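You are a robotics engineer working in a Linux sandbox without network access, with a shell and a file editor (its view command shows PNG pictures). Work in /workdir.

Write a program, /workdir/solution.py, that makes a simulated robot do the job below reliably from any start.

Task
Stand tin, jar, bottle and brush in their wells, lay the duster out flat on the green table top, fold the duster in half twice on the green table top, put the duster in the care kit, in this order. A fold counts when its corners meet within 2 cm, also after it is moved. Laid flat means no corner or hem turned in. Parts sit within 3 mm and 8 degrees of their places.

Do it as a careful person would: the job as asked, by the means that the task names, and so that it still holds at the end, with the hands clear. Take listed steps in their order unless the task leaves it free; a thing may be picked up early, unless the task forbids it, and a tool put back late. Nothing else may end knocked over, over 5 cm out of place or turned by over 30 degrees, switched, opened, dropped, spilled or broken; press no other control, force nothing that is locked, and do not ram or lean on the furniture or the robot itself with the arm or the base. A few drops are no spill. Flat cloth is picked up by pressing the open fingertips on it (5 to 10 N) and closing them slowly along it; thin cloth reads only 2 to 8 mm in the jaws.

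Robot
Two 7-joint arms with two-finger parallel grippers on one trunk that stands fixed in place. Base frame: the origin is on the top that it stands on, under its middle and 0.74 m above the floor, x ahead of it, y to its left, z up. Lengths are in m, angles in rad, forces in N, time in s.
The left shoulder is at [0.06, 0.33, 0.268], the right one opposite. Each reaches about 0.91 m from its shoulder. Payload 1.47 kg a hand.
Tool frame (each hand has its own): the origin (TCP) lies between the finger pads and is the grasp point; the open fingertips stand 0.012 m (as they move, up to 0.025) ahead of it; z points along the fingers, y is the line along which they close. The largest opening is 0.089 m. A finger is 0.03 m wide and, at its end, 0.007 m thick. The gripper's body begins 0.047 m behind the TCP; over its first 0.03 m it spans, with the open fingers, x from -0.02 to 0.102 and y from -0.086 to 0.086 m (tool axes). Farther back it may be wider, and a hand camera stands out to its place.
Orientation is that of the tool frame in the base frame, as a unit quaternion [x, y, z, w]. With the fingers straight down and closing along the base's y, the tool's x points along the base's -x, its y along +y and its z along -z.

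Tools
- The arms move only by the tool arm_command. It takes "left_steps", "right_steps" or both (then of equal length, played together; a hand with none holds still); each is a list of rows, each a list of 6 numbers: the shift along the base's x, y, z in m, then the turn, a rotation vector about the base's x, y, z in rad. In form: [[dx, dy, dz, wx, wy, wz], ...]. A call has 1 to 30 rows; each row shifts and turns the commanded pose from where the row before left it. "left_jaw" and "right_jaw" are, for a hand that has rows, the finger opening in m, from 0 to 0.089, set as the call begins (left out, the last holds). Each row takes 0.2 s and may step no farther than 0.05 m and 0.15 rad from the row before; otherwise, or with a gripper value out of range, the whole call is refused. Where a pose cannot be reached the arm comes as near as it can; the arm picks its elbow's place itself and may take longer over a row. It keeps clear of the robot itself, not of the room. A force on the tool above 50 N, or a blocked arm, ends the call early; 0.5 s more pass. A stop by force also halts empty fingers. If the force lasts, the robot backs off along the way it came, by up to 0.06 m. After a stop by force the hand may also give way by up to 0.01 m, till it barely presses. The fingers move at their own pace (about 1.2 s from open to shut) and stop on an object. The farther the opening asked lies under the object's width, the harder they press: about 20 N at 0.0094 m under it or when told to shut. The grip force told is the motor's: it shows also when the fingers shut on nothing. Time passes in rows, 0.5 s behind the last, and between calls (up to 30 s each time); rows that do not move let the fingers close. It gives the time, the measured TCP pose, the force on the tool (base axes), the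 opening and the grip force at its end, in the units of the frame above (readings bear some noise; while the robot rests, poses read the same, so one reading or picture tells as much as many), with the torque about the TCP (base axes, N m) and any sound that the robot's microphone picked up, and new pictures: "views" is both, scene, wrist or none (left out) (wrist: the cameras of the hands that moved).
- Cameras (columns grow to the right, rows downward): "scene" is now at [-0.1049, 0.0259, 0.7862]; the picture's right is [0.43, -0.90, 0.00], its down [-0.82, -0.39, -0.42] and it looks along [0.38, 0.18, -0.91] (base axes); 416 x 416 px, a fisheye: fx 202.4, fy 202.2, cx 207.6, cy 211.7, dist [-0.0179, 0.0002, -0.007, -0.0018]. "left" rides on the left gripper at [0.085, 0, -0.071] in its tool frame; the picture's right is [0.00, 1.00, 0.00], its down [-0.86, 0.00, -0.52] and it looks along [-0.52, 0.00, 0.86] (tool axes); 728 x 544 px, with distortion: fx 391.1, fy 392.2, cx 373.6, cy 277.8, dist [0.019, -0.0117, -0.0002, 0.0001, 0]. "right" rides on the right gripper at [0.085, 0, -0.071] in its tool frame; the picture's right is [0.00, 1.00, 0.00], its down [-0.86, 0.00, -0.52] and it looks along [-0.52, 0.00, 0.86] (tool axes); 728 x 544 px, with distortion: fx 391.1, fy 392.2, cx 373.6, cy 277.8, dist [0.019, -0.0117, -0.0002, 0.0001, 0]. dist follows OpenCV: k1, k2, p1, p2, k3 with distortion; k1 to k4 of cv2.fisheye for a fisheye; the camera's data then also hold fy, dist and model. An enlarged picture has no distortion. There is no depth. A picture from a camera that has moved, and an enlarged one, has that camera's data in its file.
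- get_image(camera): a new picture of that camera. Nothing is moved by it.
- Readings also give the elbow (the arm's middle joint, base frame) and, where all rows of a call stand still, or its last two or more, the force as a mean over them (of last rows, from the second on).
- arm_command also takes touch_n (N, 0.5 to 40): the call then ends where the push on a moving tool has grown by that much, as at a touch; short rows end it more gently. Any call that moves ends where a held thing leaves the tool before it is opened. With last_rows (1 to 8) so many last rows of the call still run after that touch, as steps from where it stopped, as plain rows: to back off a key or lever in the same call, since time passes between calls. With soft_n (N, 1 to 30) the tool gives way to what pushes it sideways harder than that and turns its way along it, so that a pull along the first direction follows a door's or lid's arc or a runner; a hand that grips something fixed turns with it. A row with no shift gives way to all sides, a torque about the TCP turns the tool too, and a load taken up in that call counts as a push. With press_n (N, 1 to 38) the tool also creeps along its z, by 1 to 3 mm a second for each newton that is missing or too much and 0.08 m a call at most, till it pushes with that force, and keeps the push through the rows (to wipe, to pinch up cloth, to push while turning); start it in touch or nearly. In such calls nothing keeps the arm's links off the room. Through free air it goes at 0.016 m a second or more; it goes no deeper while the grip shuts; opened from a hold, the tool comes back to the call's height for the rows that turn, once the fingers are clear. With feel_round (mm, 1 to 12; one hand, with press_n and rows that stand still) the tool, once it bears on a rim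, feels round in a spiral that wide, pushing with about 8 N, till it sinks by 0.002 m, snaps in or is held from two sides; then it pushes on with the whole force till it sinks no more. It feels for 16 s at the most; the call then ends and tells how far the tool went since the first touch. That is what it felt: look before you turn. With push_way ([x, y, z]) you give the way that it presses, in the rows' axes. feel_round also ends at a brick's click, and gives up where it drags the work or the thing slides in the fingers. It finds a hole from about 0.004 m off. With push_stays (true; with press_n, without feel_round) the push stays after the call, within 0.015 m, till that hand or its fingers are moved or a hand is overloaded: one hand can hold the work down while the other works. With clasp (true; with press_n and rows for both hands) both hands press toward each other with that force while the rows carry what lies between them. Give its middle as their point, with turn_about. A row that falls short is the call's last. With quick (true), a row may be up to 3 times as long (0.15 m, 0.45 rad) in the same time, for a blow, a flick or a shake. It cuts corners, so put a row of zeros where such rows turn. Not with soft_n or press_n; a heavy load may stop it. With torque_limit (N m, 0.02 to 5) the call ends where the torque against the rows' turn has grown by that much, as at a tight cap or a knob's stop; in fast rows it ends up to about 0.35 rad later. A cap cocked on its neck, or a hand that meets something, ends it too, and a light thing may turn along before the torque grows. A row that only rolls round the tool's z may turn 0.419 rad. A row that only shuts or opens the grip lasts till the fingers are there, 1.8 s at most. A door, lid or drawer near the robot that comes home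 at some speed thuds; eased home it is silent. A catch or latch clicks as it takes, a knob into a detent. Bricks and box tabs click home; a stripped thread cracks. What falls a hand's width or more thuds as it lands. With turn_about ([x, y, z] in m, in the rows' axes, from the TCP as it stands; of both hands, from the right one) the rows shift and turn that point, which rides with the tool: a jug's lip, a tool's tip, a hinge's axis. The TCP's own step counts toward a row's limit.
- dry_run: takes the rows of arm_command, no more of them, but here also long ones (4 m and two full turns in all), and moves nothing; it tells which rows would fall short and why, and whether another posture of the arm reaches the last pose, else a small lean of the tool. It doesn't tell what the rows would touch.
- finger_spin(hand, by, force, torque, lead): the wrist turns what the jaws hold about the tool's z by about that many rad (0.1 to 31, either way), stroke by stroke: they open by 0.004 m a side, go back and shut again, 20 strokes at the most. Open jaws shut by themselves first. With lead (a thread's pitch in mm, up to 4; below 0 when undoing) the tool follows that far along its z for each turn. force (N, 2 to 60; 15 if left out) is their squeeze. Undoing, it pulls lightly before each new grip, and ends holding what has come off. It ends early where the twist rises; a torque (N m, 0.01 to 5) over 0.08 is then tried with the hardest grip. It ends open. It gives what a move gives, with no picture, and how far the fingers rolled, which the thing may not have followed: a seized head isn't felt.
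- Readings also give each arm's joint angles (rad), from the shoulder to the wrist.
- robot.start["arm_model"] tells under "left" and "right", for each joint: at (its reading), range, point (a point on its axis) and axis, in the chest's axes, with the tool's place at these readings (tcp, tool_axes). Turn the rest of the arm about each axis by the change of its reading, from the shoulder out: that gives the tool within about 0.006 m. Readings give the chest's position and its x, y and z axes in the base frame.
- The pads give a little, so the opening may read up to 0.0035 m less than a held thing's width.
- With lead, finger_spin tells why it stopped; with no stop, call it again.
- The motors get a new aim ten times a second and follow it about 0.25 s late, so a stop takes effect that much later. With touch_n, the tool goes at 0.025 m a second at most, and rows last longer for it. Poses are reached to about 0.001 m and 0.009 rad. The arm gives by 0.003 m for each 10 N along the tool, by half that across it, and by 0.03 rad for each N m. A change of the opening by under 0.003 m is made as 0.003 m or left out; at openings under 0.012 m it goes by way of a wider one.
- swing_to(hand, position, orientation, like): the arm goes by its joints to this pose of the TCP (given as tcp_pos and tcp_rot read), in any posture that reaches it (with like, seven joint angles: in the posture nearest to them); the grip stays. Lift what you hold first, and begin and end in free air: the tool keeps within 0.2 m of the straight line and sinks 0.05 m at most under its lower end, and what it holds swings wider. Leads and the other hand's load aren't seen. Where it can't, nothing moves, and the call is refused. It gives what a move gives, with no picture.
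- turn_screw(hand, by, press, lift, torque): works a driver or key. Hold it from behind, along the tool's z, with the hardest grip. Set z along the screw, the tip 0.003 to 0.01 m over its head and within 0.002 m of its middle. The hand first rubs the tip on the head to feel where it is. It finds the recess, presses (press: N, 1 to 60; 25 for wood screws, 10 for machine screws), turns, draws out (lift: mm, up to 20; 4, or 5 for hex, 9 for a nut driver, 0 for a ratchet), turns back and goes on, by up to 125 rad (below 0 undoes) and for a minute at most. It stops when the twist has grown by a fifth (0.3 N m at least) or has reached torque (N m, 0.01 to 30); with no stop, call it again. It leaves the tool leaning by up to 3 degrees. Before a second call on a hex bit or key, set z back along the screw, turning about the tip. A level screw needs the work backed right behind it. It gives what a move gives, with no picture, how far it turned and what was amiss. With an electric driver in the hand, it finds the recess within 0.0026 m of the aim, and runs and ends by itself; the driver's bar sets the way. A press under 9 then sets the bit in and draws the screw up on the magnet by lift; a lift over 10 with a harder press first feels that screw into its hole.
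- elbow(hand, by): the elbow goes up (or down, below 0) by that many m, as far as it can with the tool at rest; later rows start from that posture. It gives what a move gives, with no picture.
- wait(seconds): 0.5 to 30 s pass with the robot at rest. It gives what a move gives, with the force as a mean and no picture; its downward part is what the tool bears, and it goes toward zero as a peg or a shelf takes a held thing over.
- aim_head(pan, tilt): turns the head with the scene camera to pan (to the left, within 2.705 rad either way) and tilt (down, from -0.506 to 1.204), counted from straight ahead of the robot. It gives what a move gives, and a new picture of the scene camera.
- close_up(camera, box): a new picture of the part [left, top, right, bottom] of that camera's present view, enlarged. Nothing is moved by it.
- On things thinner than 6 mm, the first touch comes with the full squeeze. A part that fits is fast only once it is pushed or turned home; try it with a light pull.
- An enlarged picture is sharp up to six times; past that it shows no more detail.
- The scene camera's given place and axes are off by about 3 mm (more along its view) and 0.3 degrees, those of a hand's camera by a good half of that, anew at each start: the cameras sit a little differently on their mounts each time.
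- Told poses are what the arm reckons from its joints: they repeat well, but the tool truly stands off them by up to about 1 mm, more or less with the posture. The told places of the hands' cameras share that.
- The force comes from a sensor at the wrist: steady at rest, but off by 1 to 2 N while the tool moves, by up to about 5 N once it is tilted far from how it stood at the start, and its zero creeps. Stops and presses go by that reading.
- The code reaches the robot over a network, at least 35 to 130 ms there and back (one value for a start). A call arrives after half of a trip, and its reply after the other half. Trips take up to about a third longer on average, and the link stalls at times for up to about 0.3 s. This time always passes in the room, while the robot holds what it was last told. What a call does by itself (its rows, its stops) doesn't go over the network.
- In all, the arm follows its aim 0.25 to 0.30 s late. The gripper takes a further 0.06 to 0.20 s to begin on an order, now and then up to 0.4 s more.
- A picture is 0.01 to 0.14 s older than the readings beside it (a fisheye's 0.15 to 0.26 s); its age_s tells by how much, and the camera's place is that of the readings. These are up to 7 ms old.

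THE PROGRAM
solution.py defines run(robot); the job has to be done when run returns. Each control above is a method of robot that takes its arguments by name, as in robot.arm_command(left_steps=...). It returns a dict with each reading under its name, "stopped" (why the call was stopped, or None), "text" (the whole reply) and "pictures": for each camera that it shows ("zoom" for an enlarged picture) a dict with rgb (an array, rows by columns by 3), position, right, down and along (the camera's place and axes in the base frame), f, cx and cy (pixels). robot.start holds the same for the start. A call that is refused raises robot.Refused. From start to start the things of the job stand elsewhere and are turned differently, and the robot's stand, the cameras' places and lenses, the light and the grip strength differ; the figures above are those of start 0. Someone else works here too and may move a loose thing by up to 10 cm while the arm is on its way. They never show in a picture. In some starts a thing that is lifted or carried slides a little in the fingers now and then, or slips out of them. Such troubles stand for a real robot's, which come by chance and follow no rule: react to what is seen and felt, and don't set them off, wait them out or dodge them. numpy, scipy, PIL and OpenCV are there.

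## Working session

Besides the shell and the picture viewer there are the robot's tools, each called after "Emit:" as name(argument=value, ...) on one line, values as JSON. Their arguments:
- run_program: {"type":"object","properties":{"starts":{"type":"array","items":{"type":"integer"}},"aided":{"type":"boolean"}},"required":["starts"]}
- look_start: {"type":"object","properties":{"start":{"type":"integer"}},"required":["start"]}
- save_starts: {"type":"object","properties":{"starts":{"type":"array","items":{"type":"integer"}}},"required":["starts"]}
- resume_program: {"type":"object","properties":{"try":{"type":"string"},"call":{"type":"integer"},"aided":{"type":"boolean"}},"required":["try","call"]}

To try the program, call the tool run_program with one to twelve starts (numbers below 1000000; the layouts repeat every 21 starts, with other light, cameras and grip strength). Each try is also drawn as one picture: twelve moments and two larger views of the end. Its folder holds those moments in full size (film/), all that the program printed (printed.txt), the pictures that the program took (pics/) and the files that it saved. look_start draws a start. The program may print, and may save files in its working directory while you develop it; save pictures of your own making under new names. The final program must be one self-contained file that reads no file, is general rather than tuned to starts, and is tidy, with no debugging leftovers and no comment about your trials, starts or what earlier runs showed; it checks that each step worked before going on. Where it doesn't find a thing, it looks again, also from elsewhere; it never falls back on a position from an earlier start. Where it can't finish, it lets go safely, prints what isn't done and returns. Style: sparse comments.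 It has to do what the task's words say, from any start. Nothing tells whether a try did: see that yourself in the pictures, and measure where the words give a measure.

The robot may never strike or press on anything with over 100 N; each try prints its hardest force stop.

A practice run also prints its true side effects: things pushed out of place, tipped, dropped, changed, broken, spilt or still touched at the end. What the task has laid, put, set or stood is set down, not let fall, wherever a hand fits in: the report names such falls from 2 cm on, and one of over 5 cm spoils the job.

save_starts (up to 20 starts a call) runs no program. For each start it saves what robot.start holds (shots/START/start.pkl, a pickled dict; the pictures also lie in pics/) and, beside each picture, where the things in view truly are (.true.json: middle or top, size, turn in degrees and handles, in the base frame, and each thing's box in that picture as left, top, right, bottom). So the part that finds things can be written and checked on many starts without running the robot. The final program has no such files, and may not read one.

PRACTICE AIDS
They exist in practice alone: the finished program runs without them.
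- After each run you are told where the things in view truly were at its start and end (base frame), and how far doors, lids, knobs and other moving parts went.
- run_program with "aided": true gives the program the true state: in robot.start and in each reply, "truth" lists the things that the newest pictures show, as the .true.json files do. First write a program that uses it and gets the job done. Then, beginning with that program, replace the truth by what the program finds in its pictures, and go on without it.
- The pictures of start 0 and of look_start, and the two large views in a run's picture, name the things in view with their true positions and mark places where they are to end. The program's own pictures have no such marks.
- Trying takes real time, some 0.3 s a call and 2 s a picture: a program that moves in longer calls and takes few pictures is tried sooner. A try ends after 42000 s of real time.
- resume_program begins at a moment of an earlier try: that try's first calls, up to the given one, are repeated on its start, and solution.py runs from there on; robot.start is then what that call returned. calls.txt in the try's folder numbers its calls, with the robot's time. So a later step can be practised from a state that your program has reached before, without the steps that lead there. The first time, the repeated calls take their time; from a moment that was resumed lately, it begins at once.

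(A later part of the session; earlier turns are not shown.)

View /workdir/viz/scenes0.png

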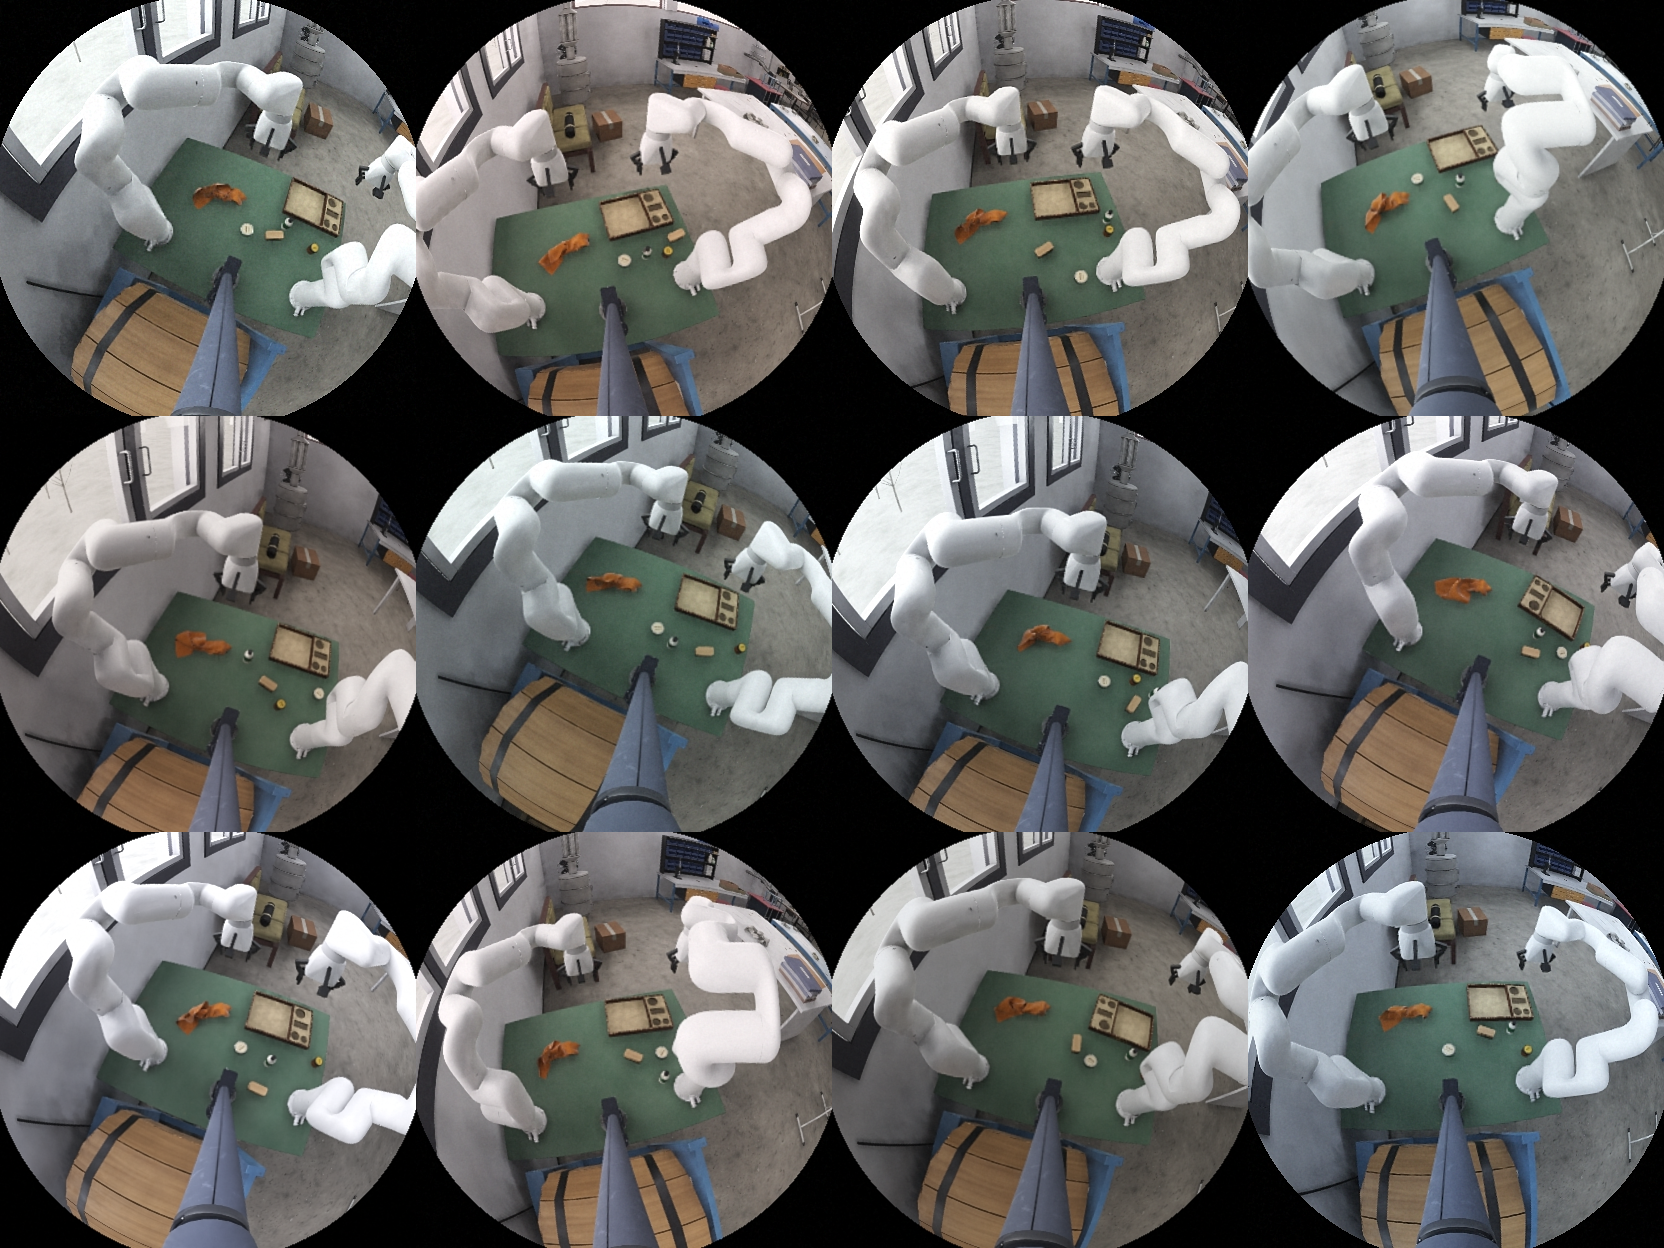

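View /workdir/viz/scenes1.png

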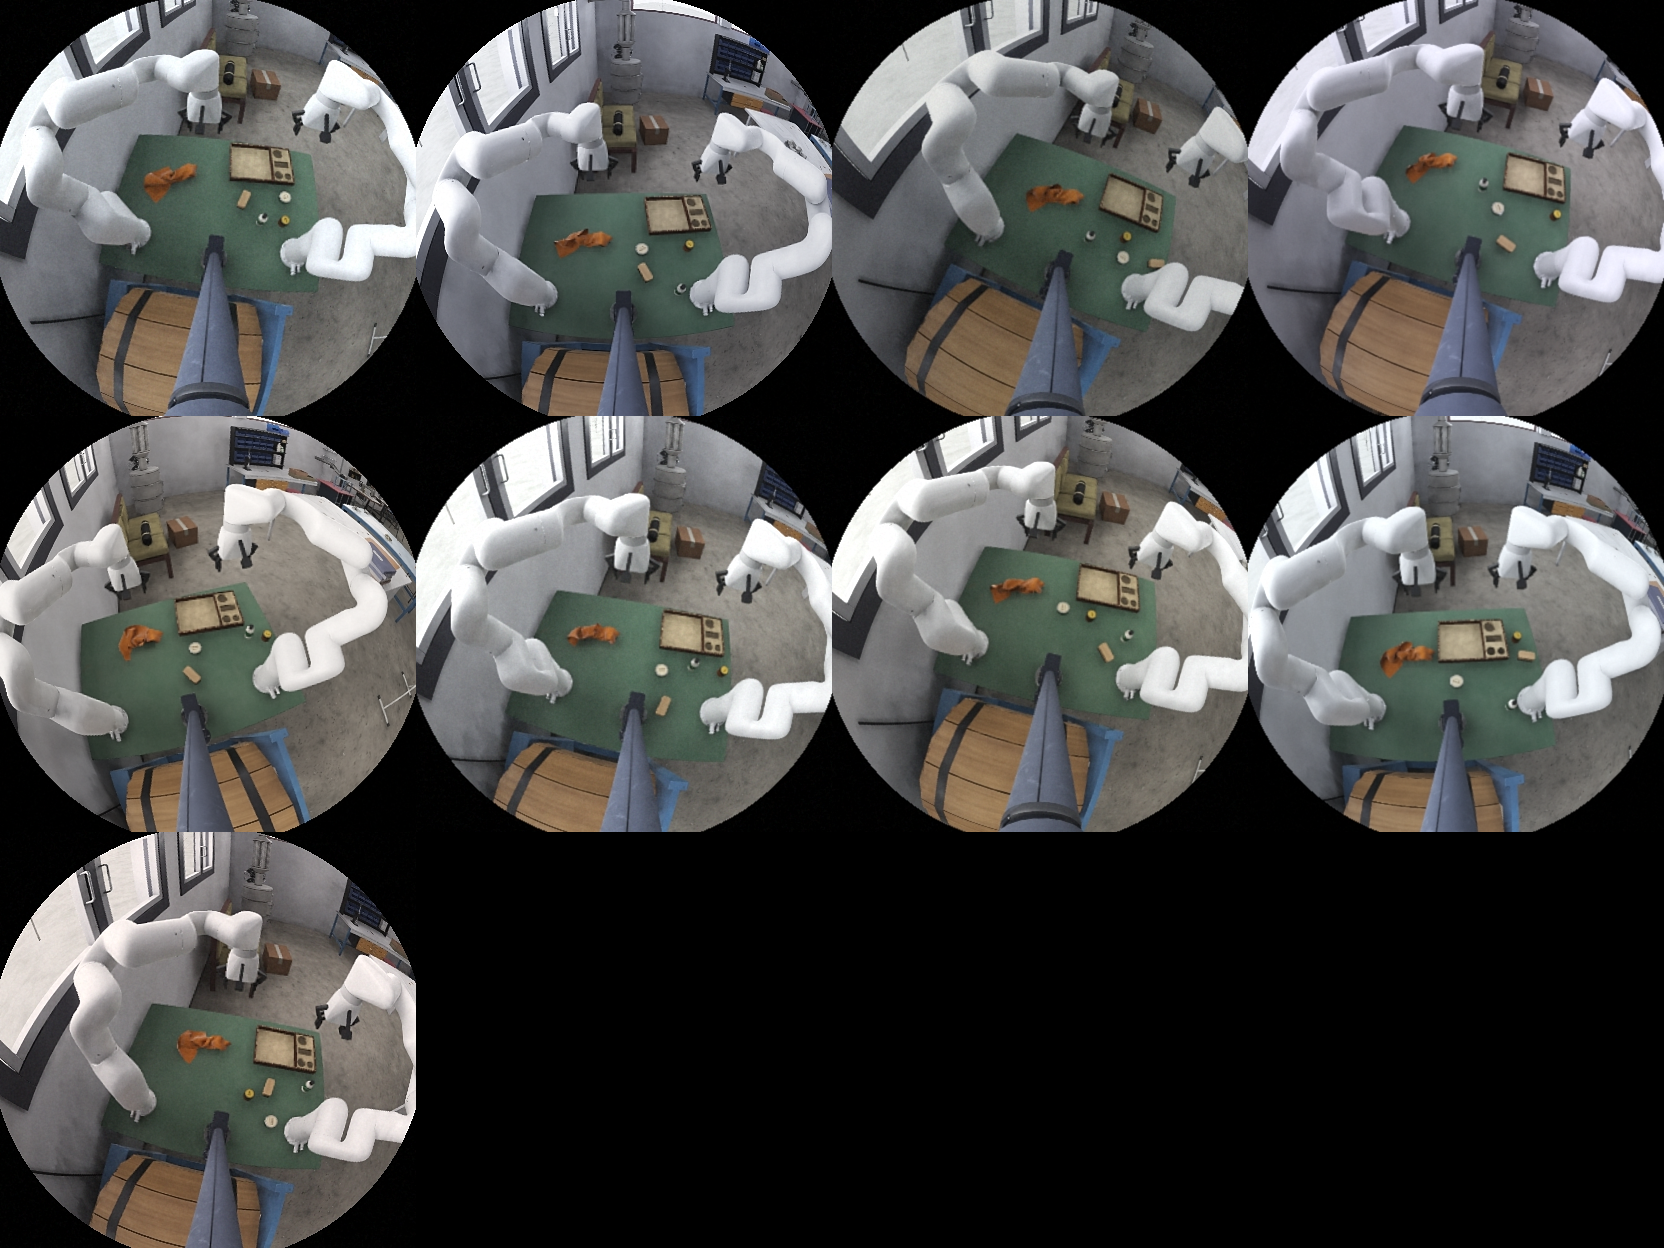

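```bash
cd /workdir; python3 -c "
import cv2,numpy as np
ims=[cv2.imread(f'shots/{s}/pics/000_left.png')[:340] for s in [0,1,3,4,6,10,11,12,15,17]]
cv2.imwrite(f'viz/lefts.png',np.vstack([np.hstack(ims[i*2:i*2+2]) for i in range(5)]))
ims=[cv2.imread(f'shots/{s}/pics/000_right.png')[:340] for s in [1,2,7,8,10,12,14,17,19,20]]
cv2.imwrite(f'viz/rights.png',np.vstack([np.hstack(ims[i*2:i*2+2]) for i in range(5)]))
"
```

```text
(no output)
```

View /workdir/viz/lefts.png

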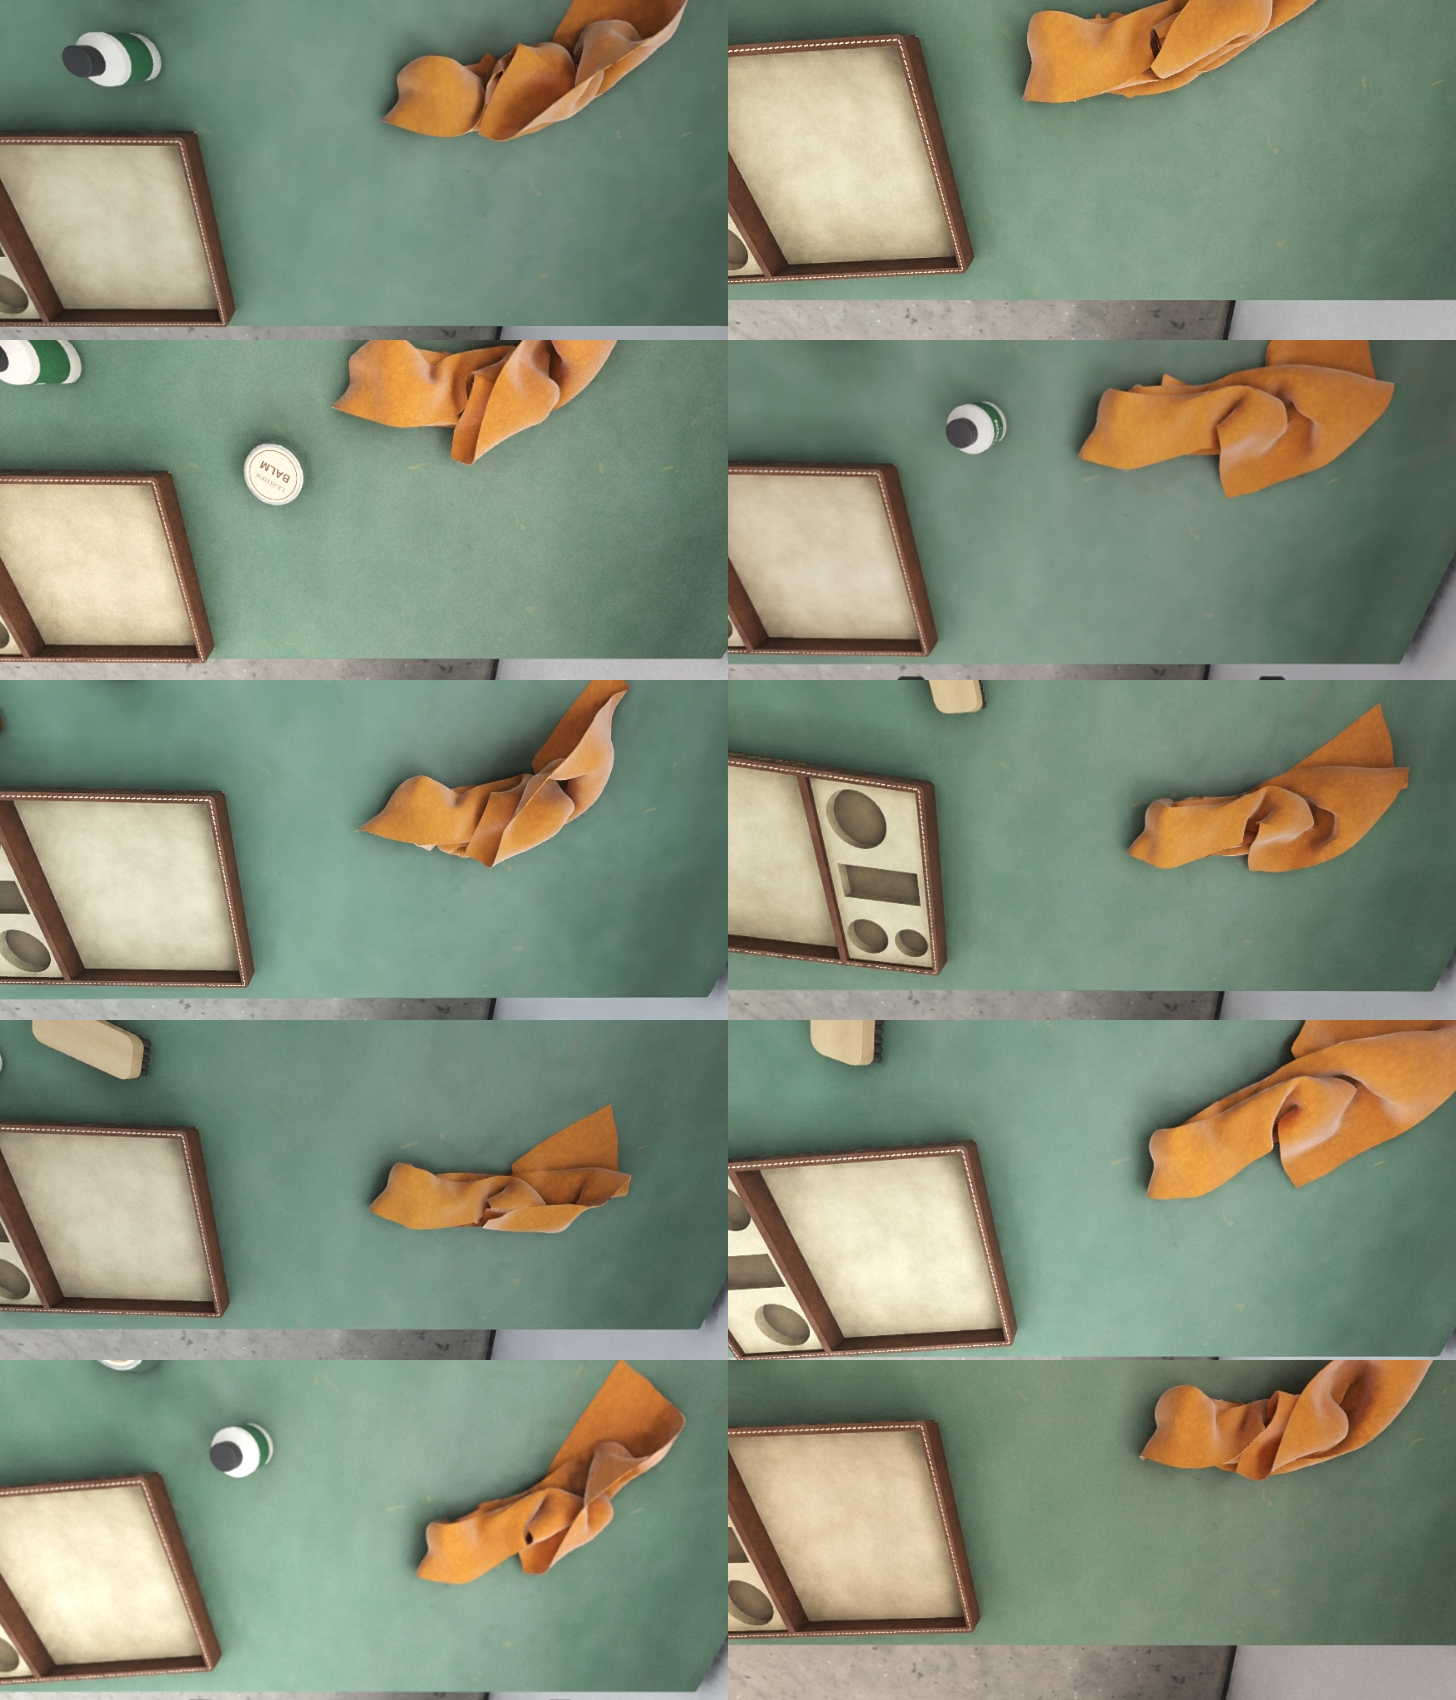

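View /workdir/viz/rights.png

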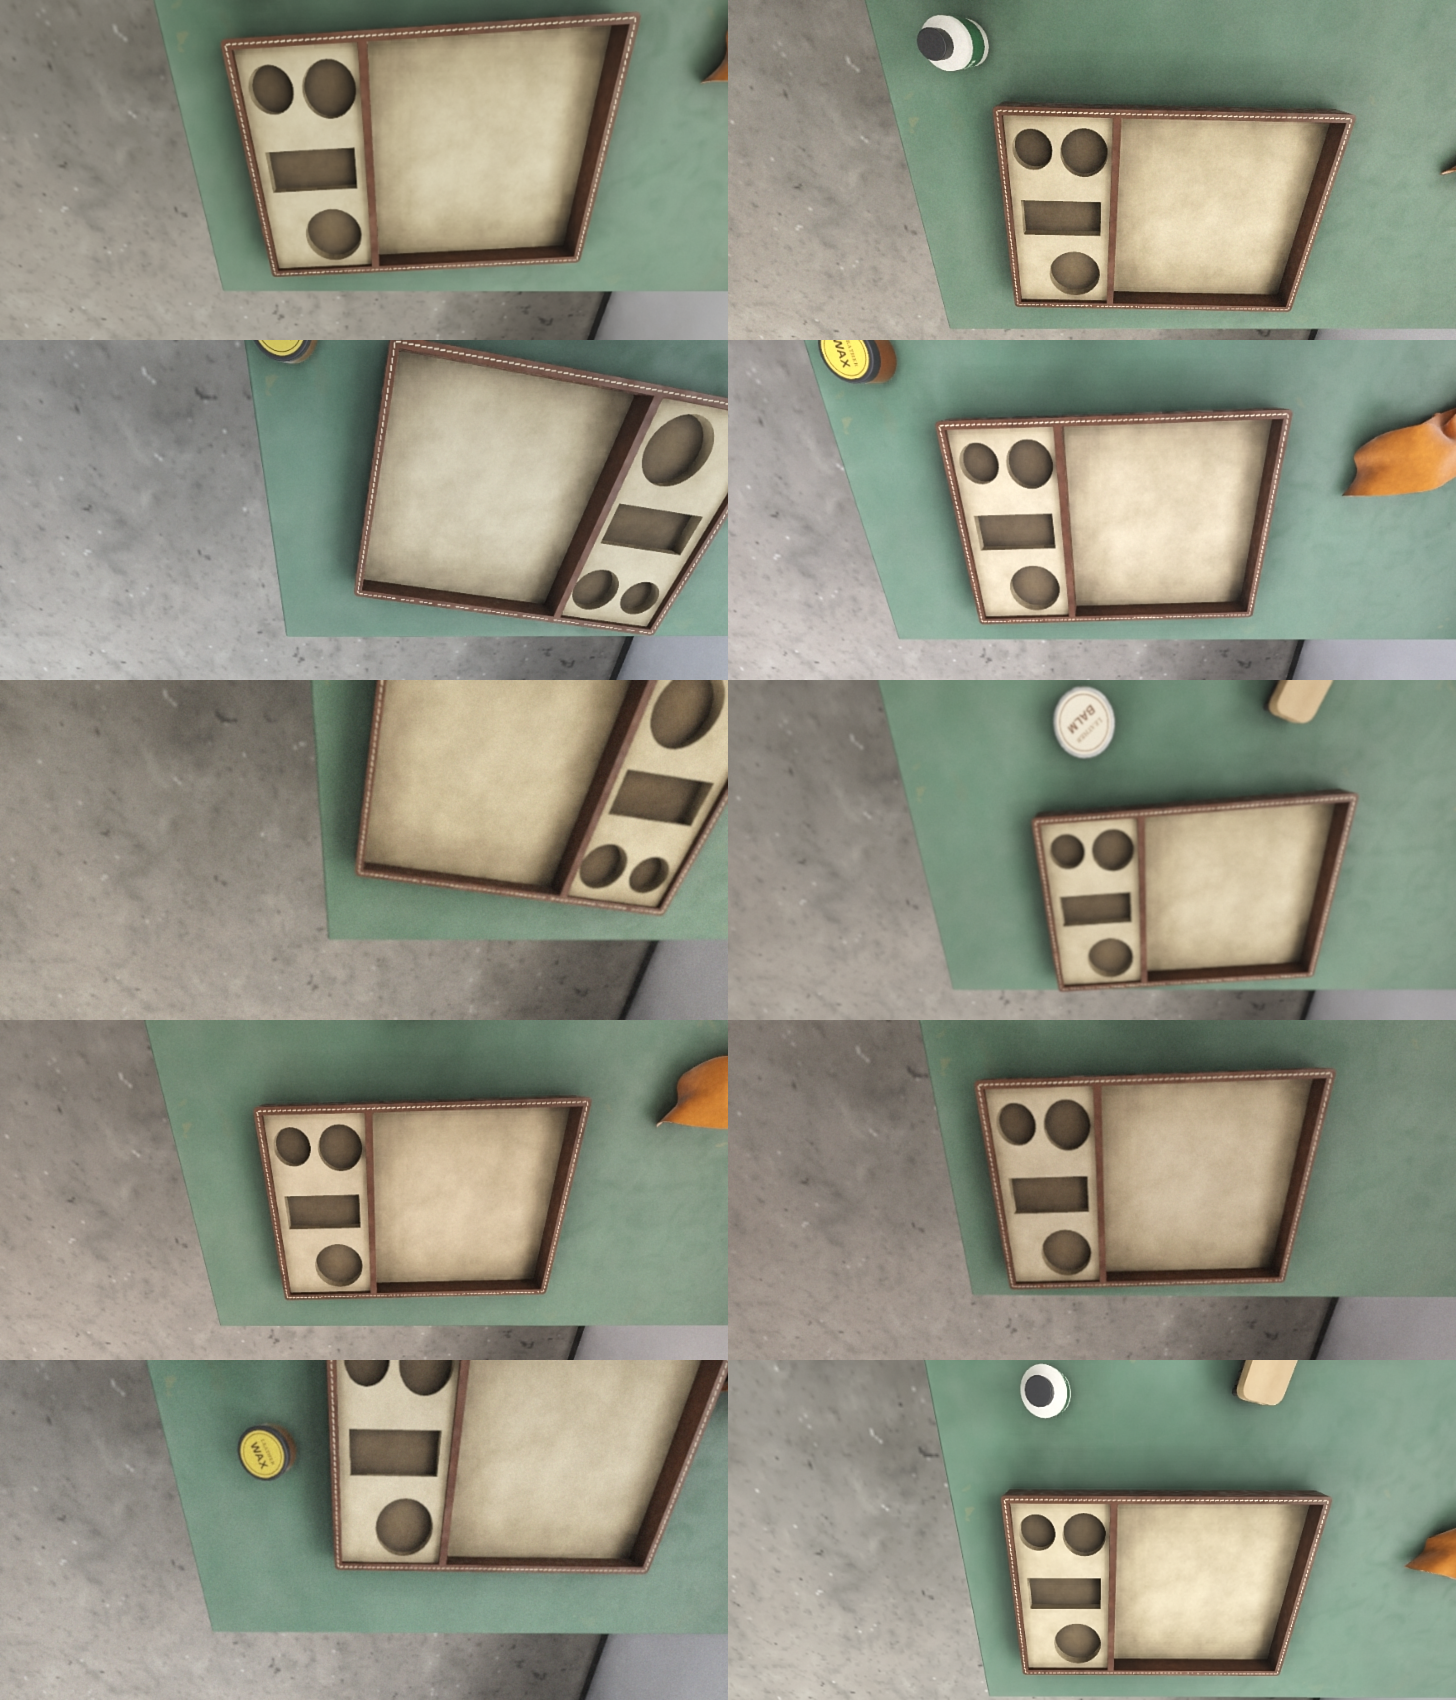

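```bash
mkdir -p /workdir/dev; cd /workdir; cat > solution.py <<'EOF'
import time, pickle, os
import numpy as np
from scipy.spatial.transform import Rotation as Rot, Slerp

def down(yaw, pitch=0.0):
    # yaw: heading of the tool's x; pitch>0 tips the camera's view toward the vertical
    return Rot.from_euler('z', yaw) * Rot.from_euler('y', -pitch) * Rot.from_euler('x', np.pi)

def run(robot):
    st = {'r': robot.start}
    log = []
    print(os.getcwd(), [a for a in dir(robot) if not a.startswith('_')])
    def pose(h):
        return np.array(st['r'][h+'_tcp_pos']), Rot.from_quat(st['r'][h+'_tcp_rot'])
    def move(h, p, R, views='none', **kw):
        p0, R0 = pose(h)
        d = np.array(p)-p0; w = (R*R0.inv()).as_rotvec()
        n = int(max(1, np.ceil(np.linalg.norm(d)/0.04), np.ceil(np.linalg.norm(w)/0.14)))
        t=time.time()
        r = robot.arm_command(**{h+'_steps': [list(map(float,np.r_[d, w]/n))]*n+[[0]*6]}, views=views, **kw)
        st['r'] = r; log.append(r)
        p1,R1=pose(h)
        print(h, n, 'err', np.round(p1-p,4), np.round((R*R1.inv()).as_rotvec(),3), r['stopped'], r[h+'_joint angles'], r['clock'], round(time.time()-t,1))
        return r
    r=robot.aim_head(pan=0.0, tilt=1.1); log.append(r); print(r['text']); print(r.keys())
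    r=move('left', [0.22,0.17,0.30], down(np.pi), views='wrist'); print(r['text'])
    move('left', [0.22,0.17,0.30], down(np.pi,0.54), views='wrist')
    move('left', [0.35,0.17,0.20], down(np.pi,0.54), views='wrist')
    move('left', [0.35,0.17,0.20], down(np.pi,-0.54), views='wrist')
    move('right', [0.45,-0.3,0.25], down(np.pi*0.5), views='wrist')
    move('right', [0.45,-0.3,0.25], down(0), views='wrist')
    move('right', [0.35,-0.2,0.25], down(0), views='wrist')
    move('right', [0.30,-0.12,0.12], down(0), views='wrist')
    r=robot.close_up(camera='scene', box=[100,100,300,300]); log.append(r); print(r['text'], r['pictures']['zoom']['rgb'].shape, {k:v for k,v in r['pictures']['zoom'].items() if k!='rgb'})
    r=robot.close_up(camera='right', box=[200,50,500,250]); log.append(r); print(r['text'], r['pictures']['zoom']['rgb'].shape, {k:v for k,v in r['pictures']['zoom'].items() if k!='rgb'})
    r=robot.dry_run(right_steps=[[0,0,0,0,0,-3.0],[0,0,0,0,0,-3.0]]); print(r)
    pickle.dump(log, open('log.pkl','wb'))
EOF
```

```text
(no output)
```

Emit:
run_program(starts=[0], aided=true)

```text
start 0: the program ran to its end; ended at 16 s after 12 calls; force stops 0; side effects: none; picture: runs/003_start0/film.png
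truly, at the start (base frame, m): care kit middle [0.475, -0.272, 0.015], turned 90.0 degrees; horsehair brush middle [0.245, -0.115, 0.018], turned 24.0 degrees; balm tin middle [0.222, 0.001, 0.014], turned -157.0 degrees; wax jar middle [0.261, -0.302, 0.021], turned -78.0 degrees; lotion bottle middle [0.315, -0.152, 0.042], turned -2.0 degrees; duster middle [0.33, 0.166, 0.022], its own corners [[0.363, 0.05, 0.003], [0.333, 0.152, 0.001], [0.224, 0.227, 0.001], [0.368, 0.131, 0.039]], 19% lying open; green table top top [0.25, 0.012, 0.0], turned 0.0 degrees; care kit top [0.475, -0.221, 0.005], turned 90.0 degrees
truly, at the end (base frame, m): care kit middle [0.475, -0.272, 0.015], turned 90.0 degrees; horsehair brush middle [0.245, -0.115, 0.018], turned 24.0 degrees; balm tin middle [0.222, 0.001, 0.014], turned -157.0 degrees; wax jar middle [0.261, -0.302, 0.021], turned -78.0 degrees; lotion bottle middle [0.315, -0.152, 0.042], turned -2.0 degrees; duster middle [0.33, 0.166, 0.022], its own corners [[0.363, 0.05, 0.003], [0.333, 0.152, 0.001], [0.224, 0.227, 0.001], [0.368, 0.131, 0.039]], 19% lying open; green table top top [0.25, 0.012, 0.0], turned 0.0 degrees; care kit top [0.475, -0.221, 0.005], turned 90.0 degrees
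, 1.506, 2.655, 3.06] 14.6 1.6
right 16 err [ 0.1124 -0.1304  0.01  ] [ 2.000e-03 -0.000e+00 -2.106e+00] None [-2.407, -1.951, 0.525, 2.037, 1.506, 2.655, 3.06] 15.4 1.1
right 16 err [ 0.1624 -0.2104  0.14  ] [ 2.000e-03 -0.000e+00 -2.106e+00] None [-2.407, -1.951, 0.525, 2.037, 1.506, 2.655, 3.06] 16.2 1.1
1.65 times; it has an f, cx and cy of its own (416, 416, 3) {'position': array([-9.680e-02,  1.000e-04,  7.882e-01]), 'right': array([ 0.0017, -1.    ,  0.    ]), 'down': array([-0.8907, -0.0015, -0.4545]), 'along': array([ 4.545e-01,  8.000e-04, -8.907e-01]), 'f': 334.3, 'cx': 227.5, 'cy': 237.7, 'age_s': 0.245}
2.43 times; it has an f, cx and cy of its own (543, 728, 3) {'position': array([ 0.4188, -0.2565,  0.3313]), 'right': array([ 0.8614,  0.5081, -0.0014]), 'down': array([ 0.4349, -0.7359,  0.5189]), 'along': array([ 0.2627, -0.4476, -0.8548]), 'f': 951.7, 'cx': 421.1, 'cy': 579.7, 'age_s': 0.034}
{'stopped': None, 'text': 'right hand would fall short: row 1 (row 1: joint 7 at its end (1 is at the shoulder); short by 0.0 m and 3.002 rad; another posture of the arm reaches the last pose)', 'right hand would fall short': 'row 1 (row 1: joint 7 at its end (1 is at the shoulder); short by 0.0 m and 3.002 rad; another posture of the arm reaches the last pose)', 'truth': [{'name': 'care kit', 'centre': [0.475, -0.272, 0.015], 'size': [0.305, 0.204, 0.03], 'yaw': 90.0, 'tilt': 0, 'foot_top_z': [0.0, 0.03]}, {'name': 'horsehair brush', 'centre': [0.245, -0.115, 0.018], 'size': [0.034, 0.075, 0.036], 'yaw': 24.0, 'tilt': 0, 'foot_top_z': [0.0, 0.036]}, {'name': 'balm tin', 'centre': [0.222, 0.001, 0.014], 'size': [0.052, 0.052, 0.028], 'yaw': -157.0, 'tilt': 0, 'foot_top_z': [0.0, 0.028]}, {'name': 'wax jar', 'centre': [0.261, -0.302, 0.021], 'size': [0.041, 0.041, 0.042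], 'yaw': -78.0, 'tilt': 0, 'foot_top_z': [0.0, 0.042]}, {'name': 'lotion bottle', 'centre': [0.315, -0.152, 0.042], 'size': [0.034, 0.034, 0.084], 'yaw': -2.0, 'tilt': 0, 'foot_top_z': [0.0, 0.084]}, {'name': 'duster', 'centre': [0.33, 0.166, 0.022], 'corners': [[0.292, 0.268, 0.031], [0.224, 0.227, 0.001], [0.363, 0.05, 0.003], [0.375, 0.092, 0.001]], 'top_z': 0.087, 'own_corners': [[0.363, 0.05, 0.003], [0.333, 0.152, 0.001], [0.224, 0.227, 0.001], [0.368, 0.131, 0.039]], 'lies_open': 0.19}, {'name': 'green table top', 'top': [0.25, 0.012, 0.0], 'size': [0.68, 0.925], 'yaw': 0.0}, {'name': 'care kit', 'top': [0.475, -0.221, 0.005], 'size': [0.186, 0.186], 'yaw': 90.0}], 'pictures': {}}
```

```bash
cd /workdir; ls -R runs/003_start0; cat runs/003_start0/printed.txt | cut -c1-400; cat runs/003_start0/calls.txt | cut -c1-300
```

```text
runs/003_start0:
calls.txt
film
film.png
log.pkl
pics
printed.txt
solution.py

runs/003_start0/film:
00_0s.png
01_0s.png
02_1s.png
03_1s.png
04_1s.png
05_7s.png
06_7s.png
07_13s.png
08_13s.png
09_13s.png
10_16s.png
11_16s.png

runs/003_start0/pics:
000_left.json
000_left.png
000_right.json
000_right.png
000_scene.json
000_scene.png
001_scene.json
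001_scene.png
002_left.json
002_left.png
003_left.json
003_left.png
004_left.json
004_left.png
006_left.json
006_left.png
007_right.json
007_right.png
009_right.json
009_right.png
010_right.json
010_right.png
011_right.json
011_right.png
012_zoom.json
012_zoom.png
013_zoom.json
013_zoom.png
/workdir/runs/003_start0 ['Refused', 'start']
clock: 1.4
left_tcp_pos: [0.3888, 0.0442, 0.3094]
left_tcp_rot: [-0.001, 1.0, 0.0, -0.001]
left_contact_force: [-0.1, 0.0, -0.1]
left_moment: [0.01, -0.02, 0.0]
left_opening: 0.0889
left_finger_force: 0.1
left_joint angles: [0.567, -0.148, 0.138, 1.967, 0.021, 1.323, -2.443]
left_elbow: [0.0632, 0.3201, 0.566]
right_tcp_pos: [0.4854, -0.3882, 0.2801]
right_tcp_rot: [-0.001, 1.0, -0.001, 0.0]
right_contact_force: [-0.2, 0.0, -0.1]
right_moment: [0.0, -0.03, 0.0]
right_opening: 0.0889
right_finger_force: 0.0
right_joint angles: [-1.04, -0.25, 0.82, 2.063, 0.188, 1.255, 2.845]
right_elbow: [0.074, -0.2781, 0.5609]
chest position: [0.0002, 0.0, 0.2679]
chest axes: [[1.0, 0.0, 0.0], [0.0, 1.0, 0.0], [0.0, 0.0, 1.0]]
head pan, tilt: [0.002, 1.1]
dict_keys(['stopped', 'text', 'clock', 'left_tcp_pos', 'left_tcp_rot', 'left_contact_force', 'left_moment', 'left_opening', 'left_finger_force', 'left_joint angles', 'left_elbow', 'right_tcp_pos', 'right_tcp_rot', 'right_contact_force', 'right_moment', 'right_opening', 'right_finger_force', 'right_joint angles', 'right_elbow', 'chest position', 'chest axes', 'head pan, tilt', 'truth', 'pictures'])
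left 6 err [ 0.0711 -0.0537  0.0018] [-0.004  0.002  0.006] stopped in row 5 (left hand): the arm was blocked (forearm on something outside); the commanded pose is now the measured one [0.482, -0.578, 0.204, 2.34, 0.11, 1.37, -2.513] 3.7 2.0
clock: 3.7
left_tcp_pos: [0.2911, 0.1163, 0.3018]
left_tcp_rot: [0.003, 1.0, 0.002, 0.001]
left_contact_force: [0.1, -0.2, 0.0]
left_moment: [0.03, 0.0, -0.01]
left_opening: 0.0889
left_finger_force: 0.1
left_joint angles: [0.482, -0.578, 0.204, 2.34, 0.11, 1.37, -2.513]
left_elbow: [-0.0482, 0.3752, 0.5421]
right_tcp_pos: [0.4854, -0.3882, 0.2801]
right_tcp_rot: [-0.001, 1.0, -0.001, 0.0]
right_contact_force: [0.0, 0.2, 0.1]
right_moment: [-0.03, 0.01, 0.0]
right_opening: 0.0889
right_finger_force: 0.0
right_joint angles: [-1.04, -0.248, 0.82, 2.063, 0.188, 1.255, 2.845]
right_elbow: [0.074, -0.2781, 0.5609]
left joints allow a turn about the tool's z of: [2.094, -5.76]
the left forearm leant on something, up to 32 N
chest position: [0.0002, 0.0, 0.2679]
chest axes: [[1.0, 0.0, 0.0], [0.0, 1.0, 0.0], [0.0, 0.0, 1.0]]
head pan, tilt: [0.002, 1.1]
hardest press of base, trunk or arm so far: 32 N
stops so far: 1
stopped in row 5 (left hand): the arm was blocked (forearm on something outside); the commanded pose is now the measured one
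left 4 err [-0.0002 -0.0001 -0.0002] [-0.005  0.002 -0.003] None [0.489, -0.485, 0.007, 2.293, 0.255, 1.81, -2.644] 5.3 1.7
left 5 err [ 0.0001 -0.0002 -0.0004] [ 0.004 -0.003 -0.001] None [0.44, -0.014, -0.075, 2.136, 0.188, 1.532, -2.833] 7.1 1.8
left 8 err [-0.0005 -0.0025 -0.0012] [-0.008 -0.293  0.006] stopped in row 8 (left hand): the arm was blocked (forearm on something outside); the commanded pose is now the measured one [0.37, -0.623, 0.211, 2.737, -0.014, 0.81, -2.585] 9.9 2.5
right 12 err [ 0.0125 -0.0292  0.0107] [ 0.001  0.001 -0.535] None [-2.405, -1.95, 0.522, 2.035, 1.504, 2.656, 3.06] 13.1 2.8
right 16 err [ 0.0125 -0.0304  0.0099] [-0.000e+00 -2.000e-03 -2.106e+00] None [-2.407, -1.951, 0.525, 2.037, 1.506, 2.655, 3.06] 14.6 1.6
right 16 err [ 0.1124 -0.1304  0.01  ] [ 2.000e-03 -0.000e+00 -2.106e+00] None [-2.407, -1.951, 0.525, 2.037, 1.506, 2.655, 3.06] 15.4 1.1
right 16 err [ 0.1624 -0.2104  0.14  ] [ 2.000e-03 -0.000e+00 -2.106e+00] None [-2.407, -1.951, 0.525, 2.037, 1.506, 2.655, 3.06] 16.2 1.1
1.65 times; it has an f, cx and cy of its own (416, 416, 3) {'position': array([-9.680e-02,  1.000e-04,  7.882e-01]), 'right': array([ 0.0017, -1.    ,  0.    ]), 'down': array([-0.8907, -0.0015, -0.4545]), 'along': array([ 4.545e-01,  8.000e-04, -8.907e-01]), 'f': 334.3, 'cx': 227.5, 'cy': 237.7, 'age_s': 0.245}
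2.43 times; it has an f, cx and cy of its own (543, 728, 3) {'position': array([ 0.4188, -0.2565,  0.3313]), 'right': array([ 0.8614,  0.5081, -0.0014]), 'down': array([ 0.4349, -0.7359,  0.5189]), 'along': array([ 0.2627, -0.4476, -0.8548]), 'f': 951.7, 'cx': 421.1, 'cy': 579.7, 'age_s': 0.034}
{'stopped': None, 'text': 'right hand would fall short: row 1 (row 1: joint 7 at its end (1 is at the shoulder); short by 0.0 m and 3.002 rad; another posture of the arm reaches the last pose)', 'right hand would fall short': 'row 1 (row 1: joint 7 at its end (1 is at the shoulder); short by 0.0 m and 3.002 rad; another posture of the arm reaches the last pose)', 'truth': [{'name': 'care kit', 'ce
1 1.4 s aim_head
2 3.7 s arm_command
3 5.3 s arm_command
4 7.1 s arm_command
5 9.9 s arm_command
6 13.1 s arm_command
7 14.6 s arm_command
8 15.4 s arm_command
9 16.2 s arm_command
10 16.3 s close_up
11 16.3 s close_up
12 16.4 s dry_run
```

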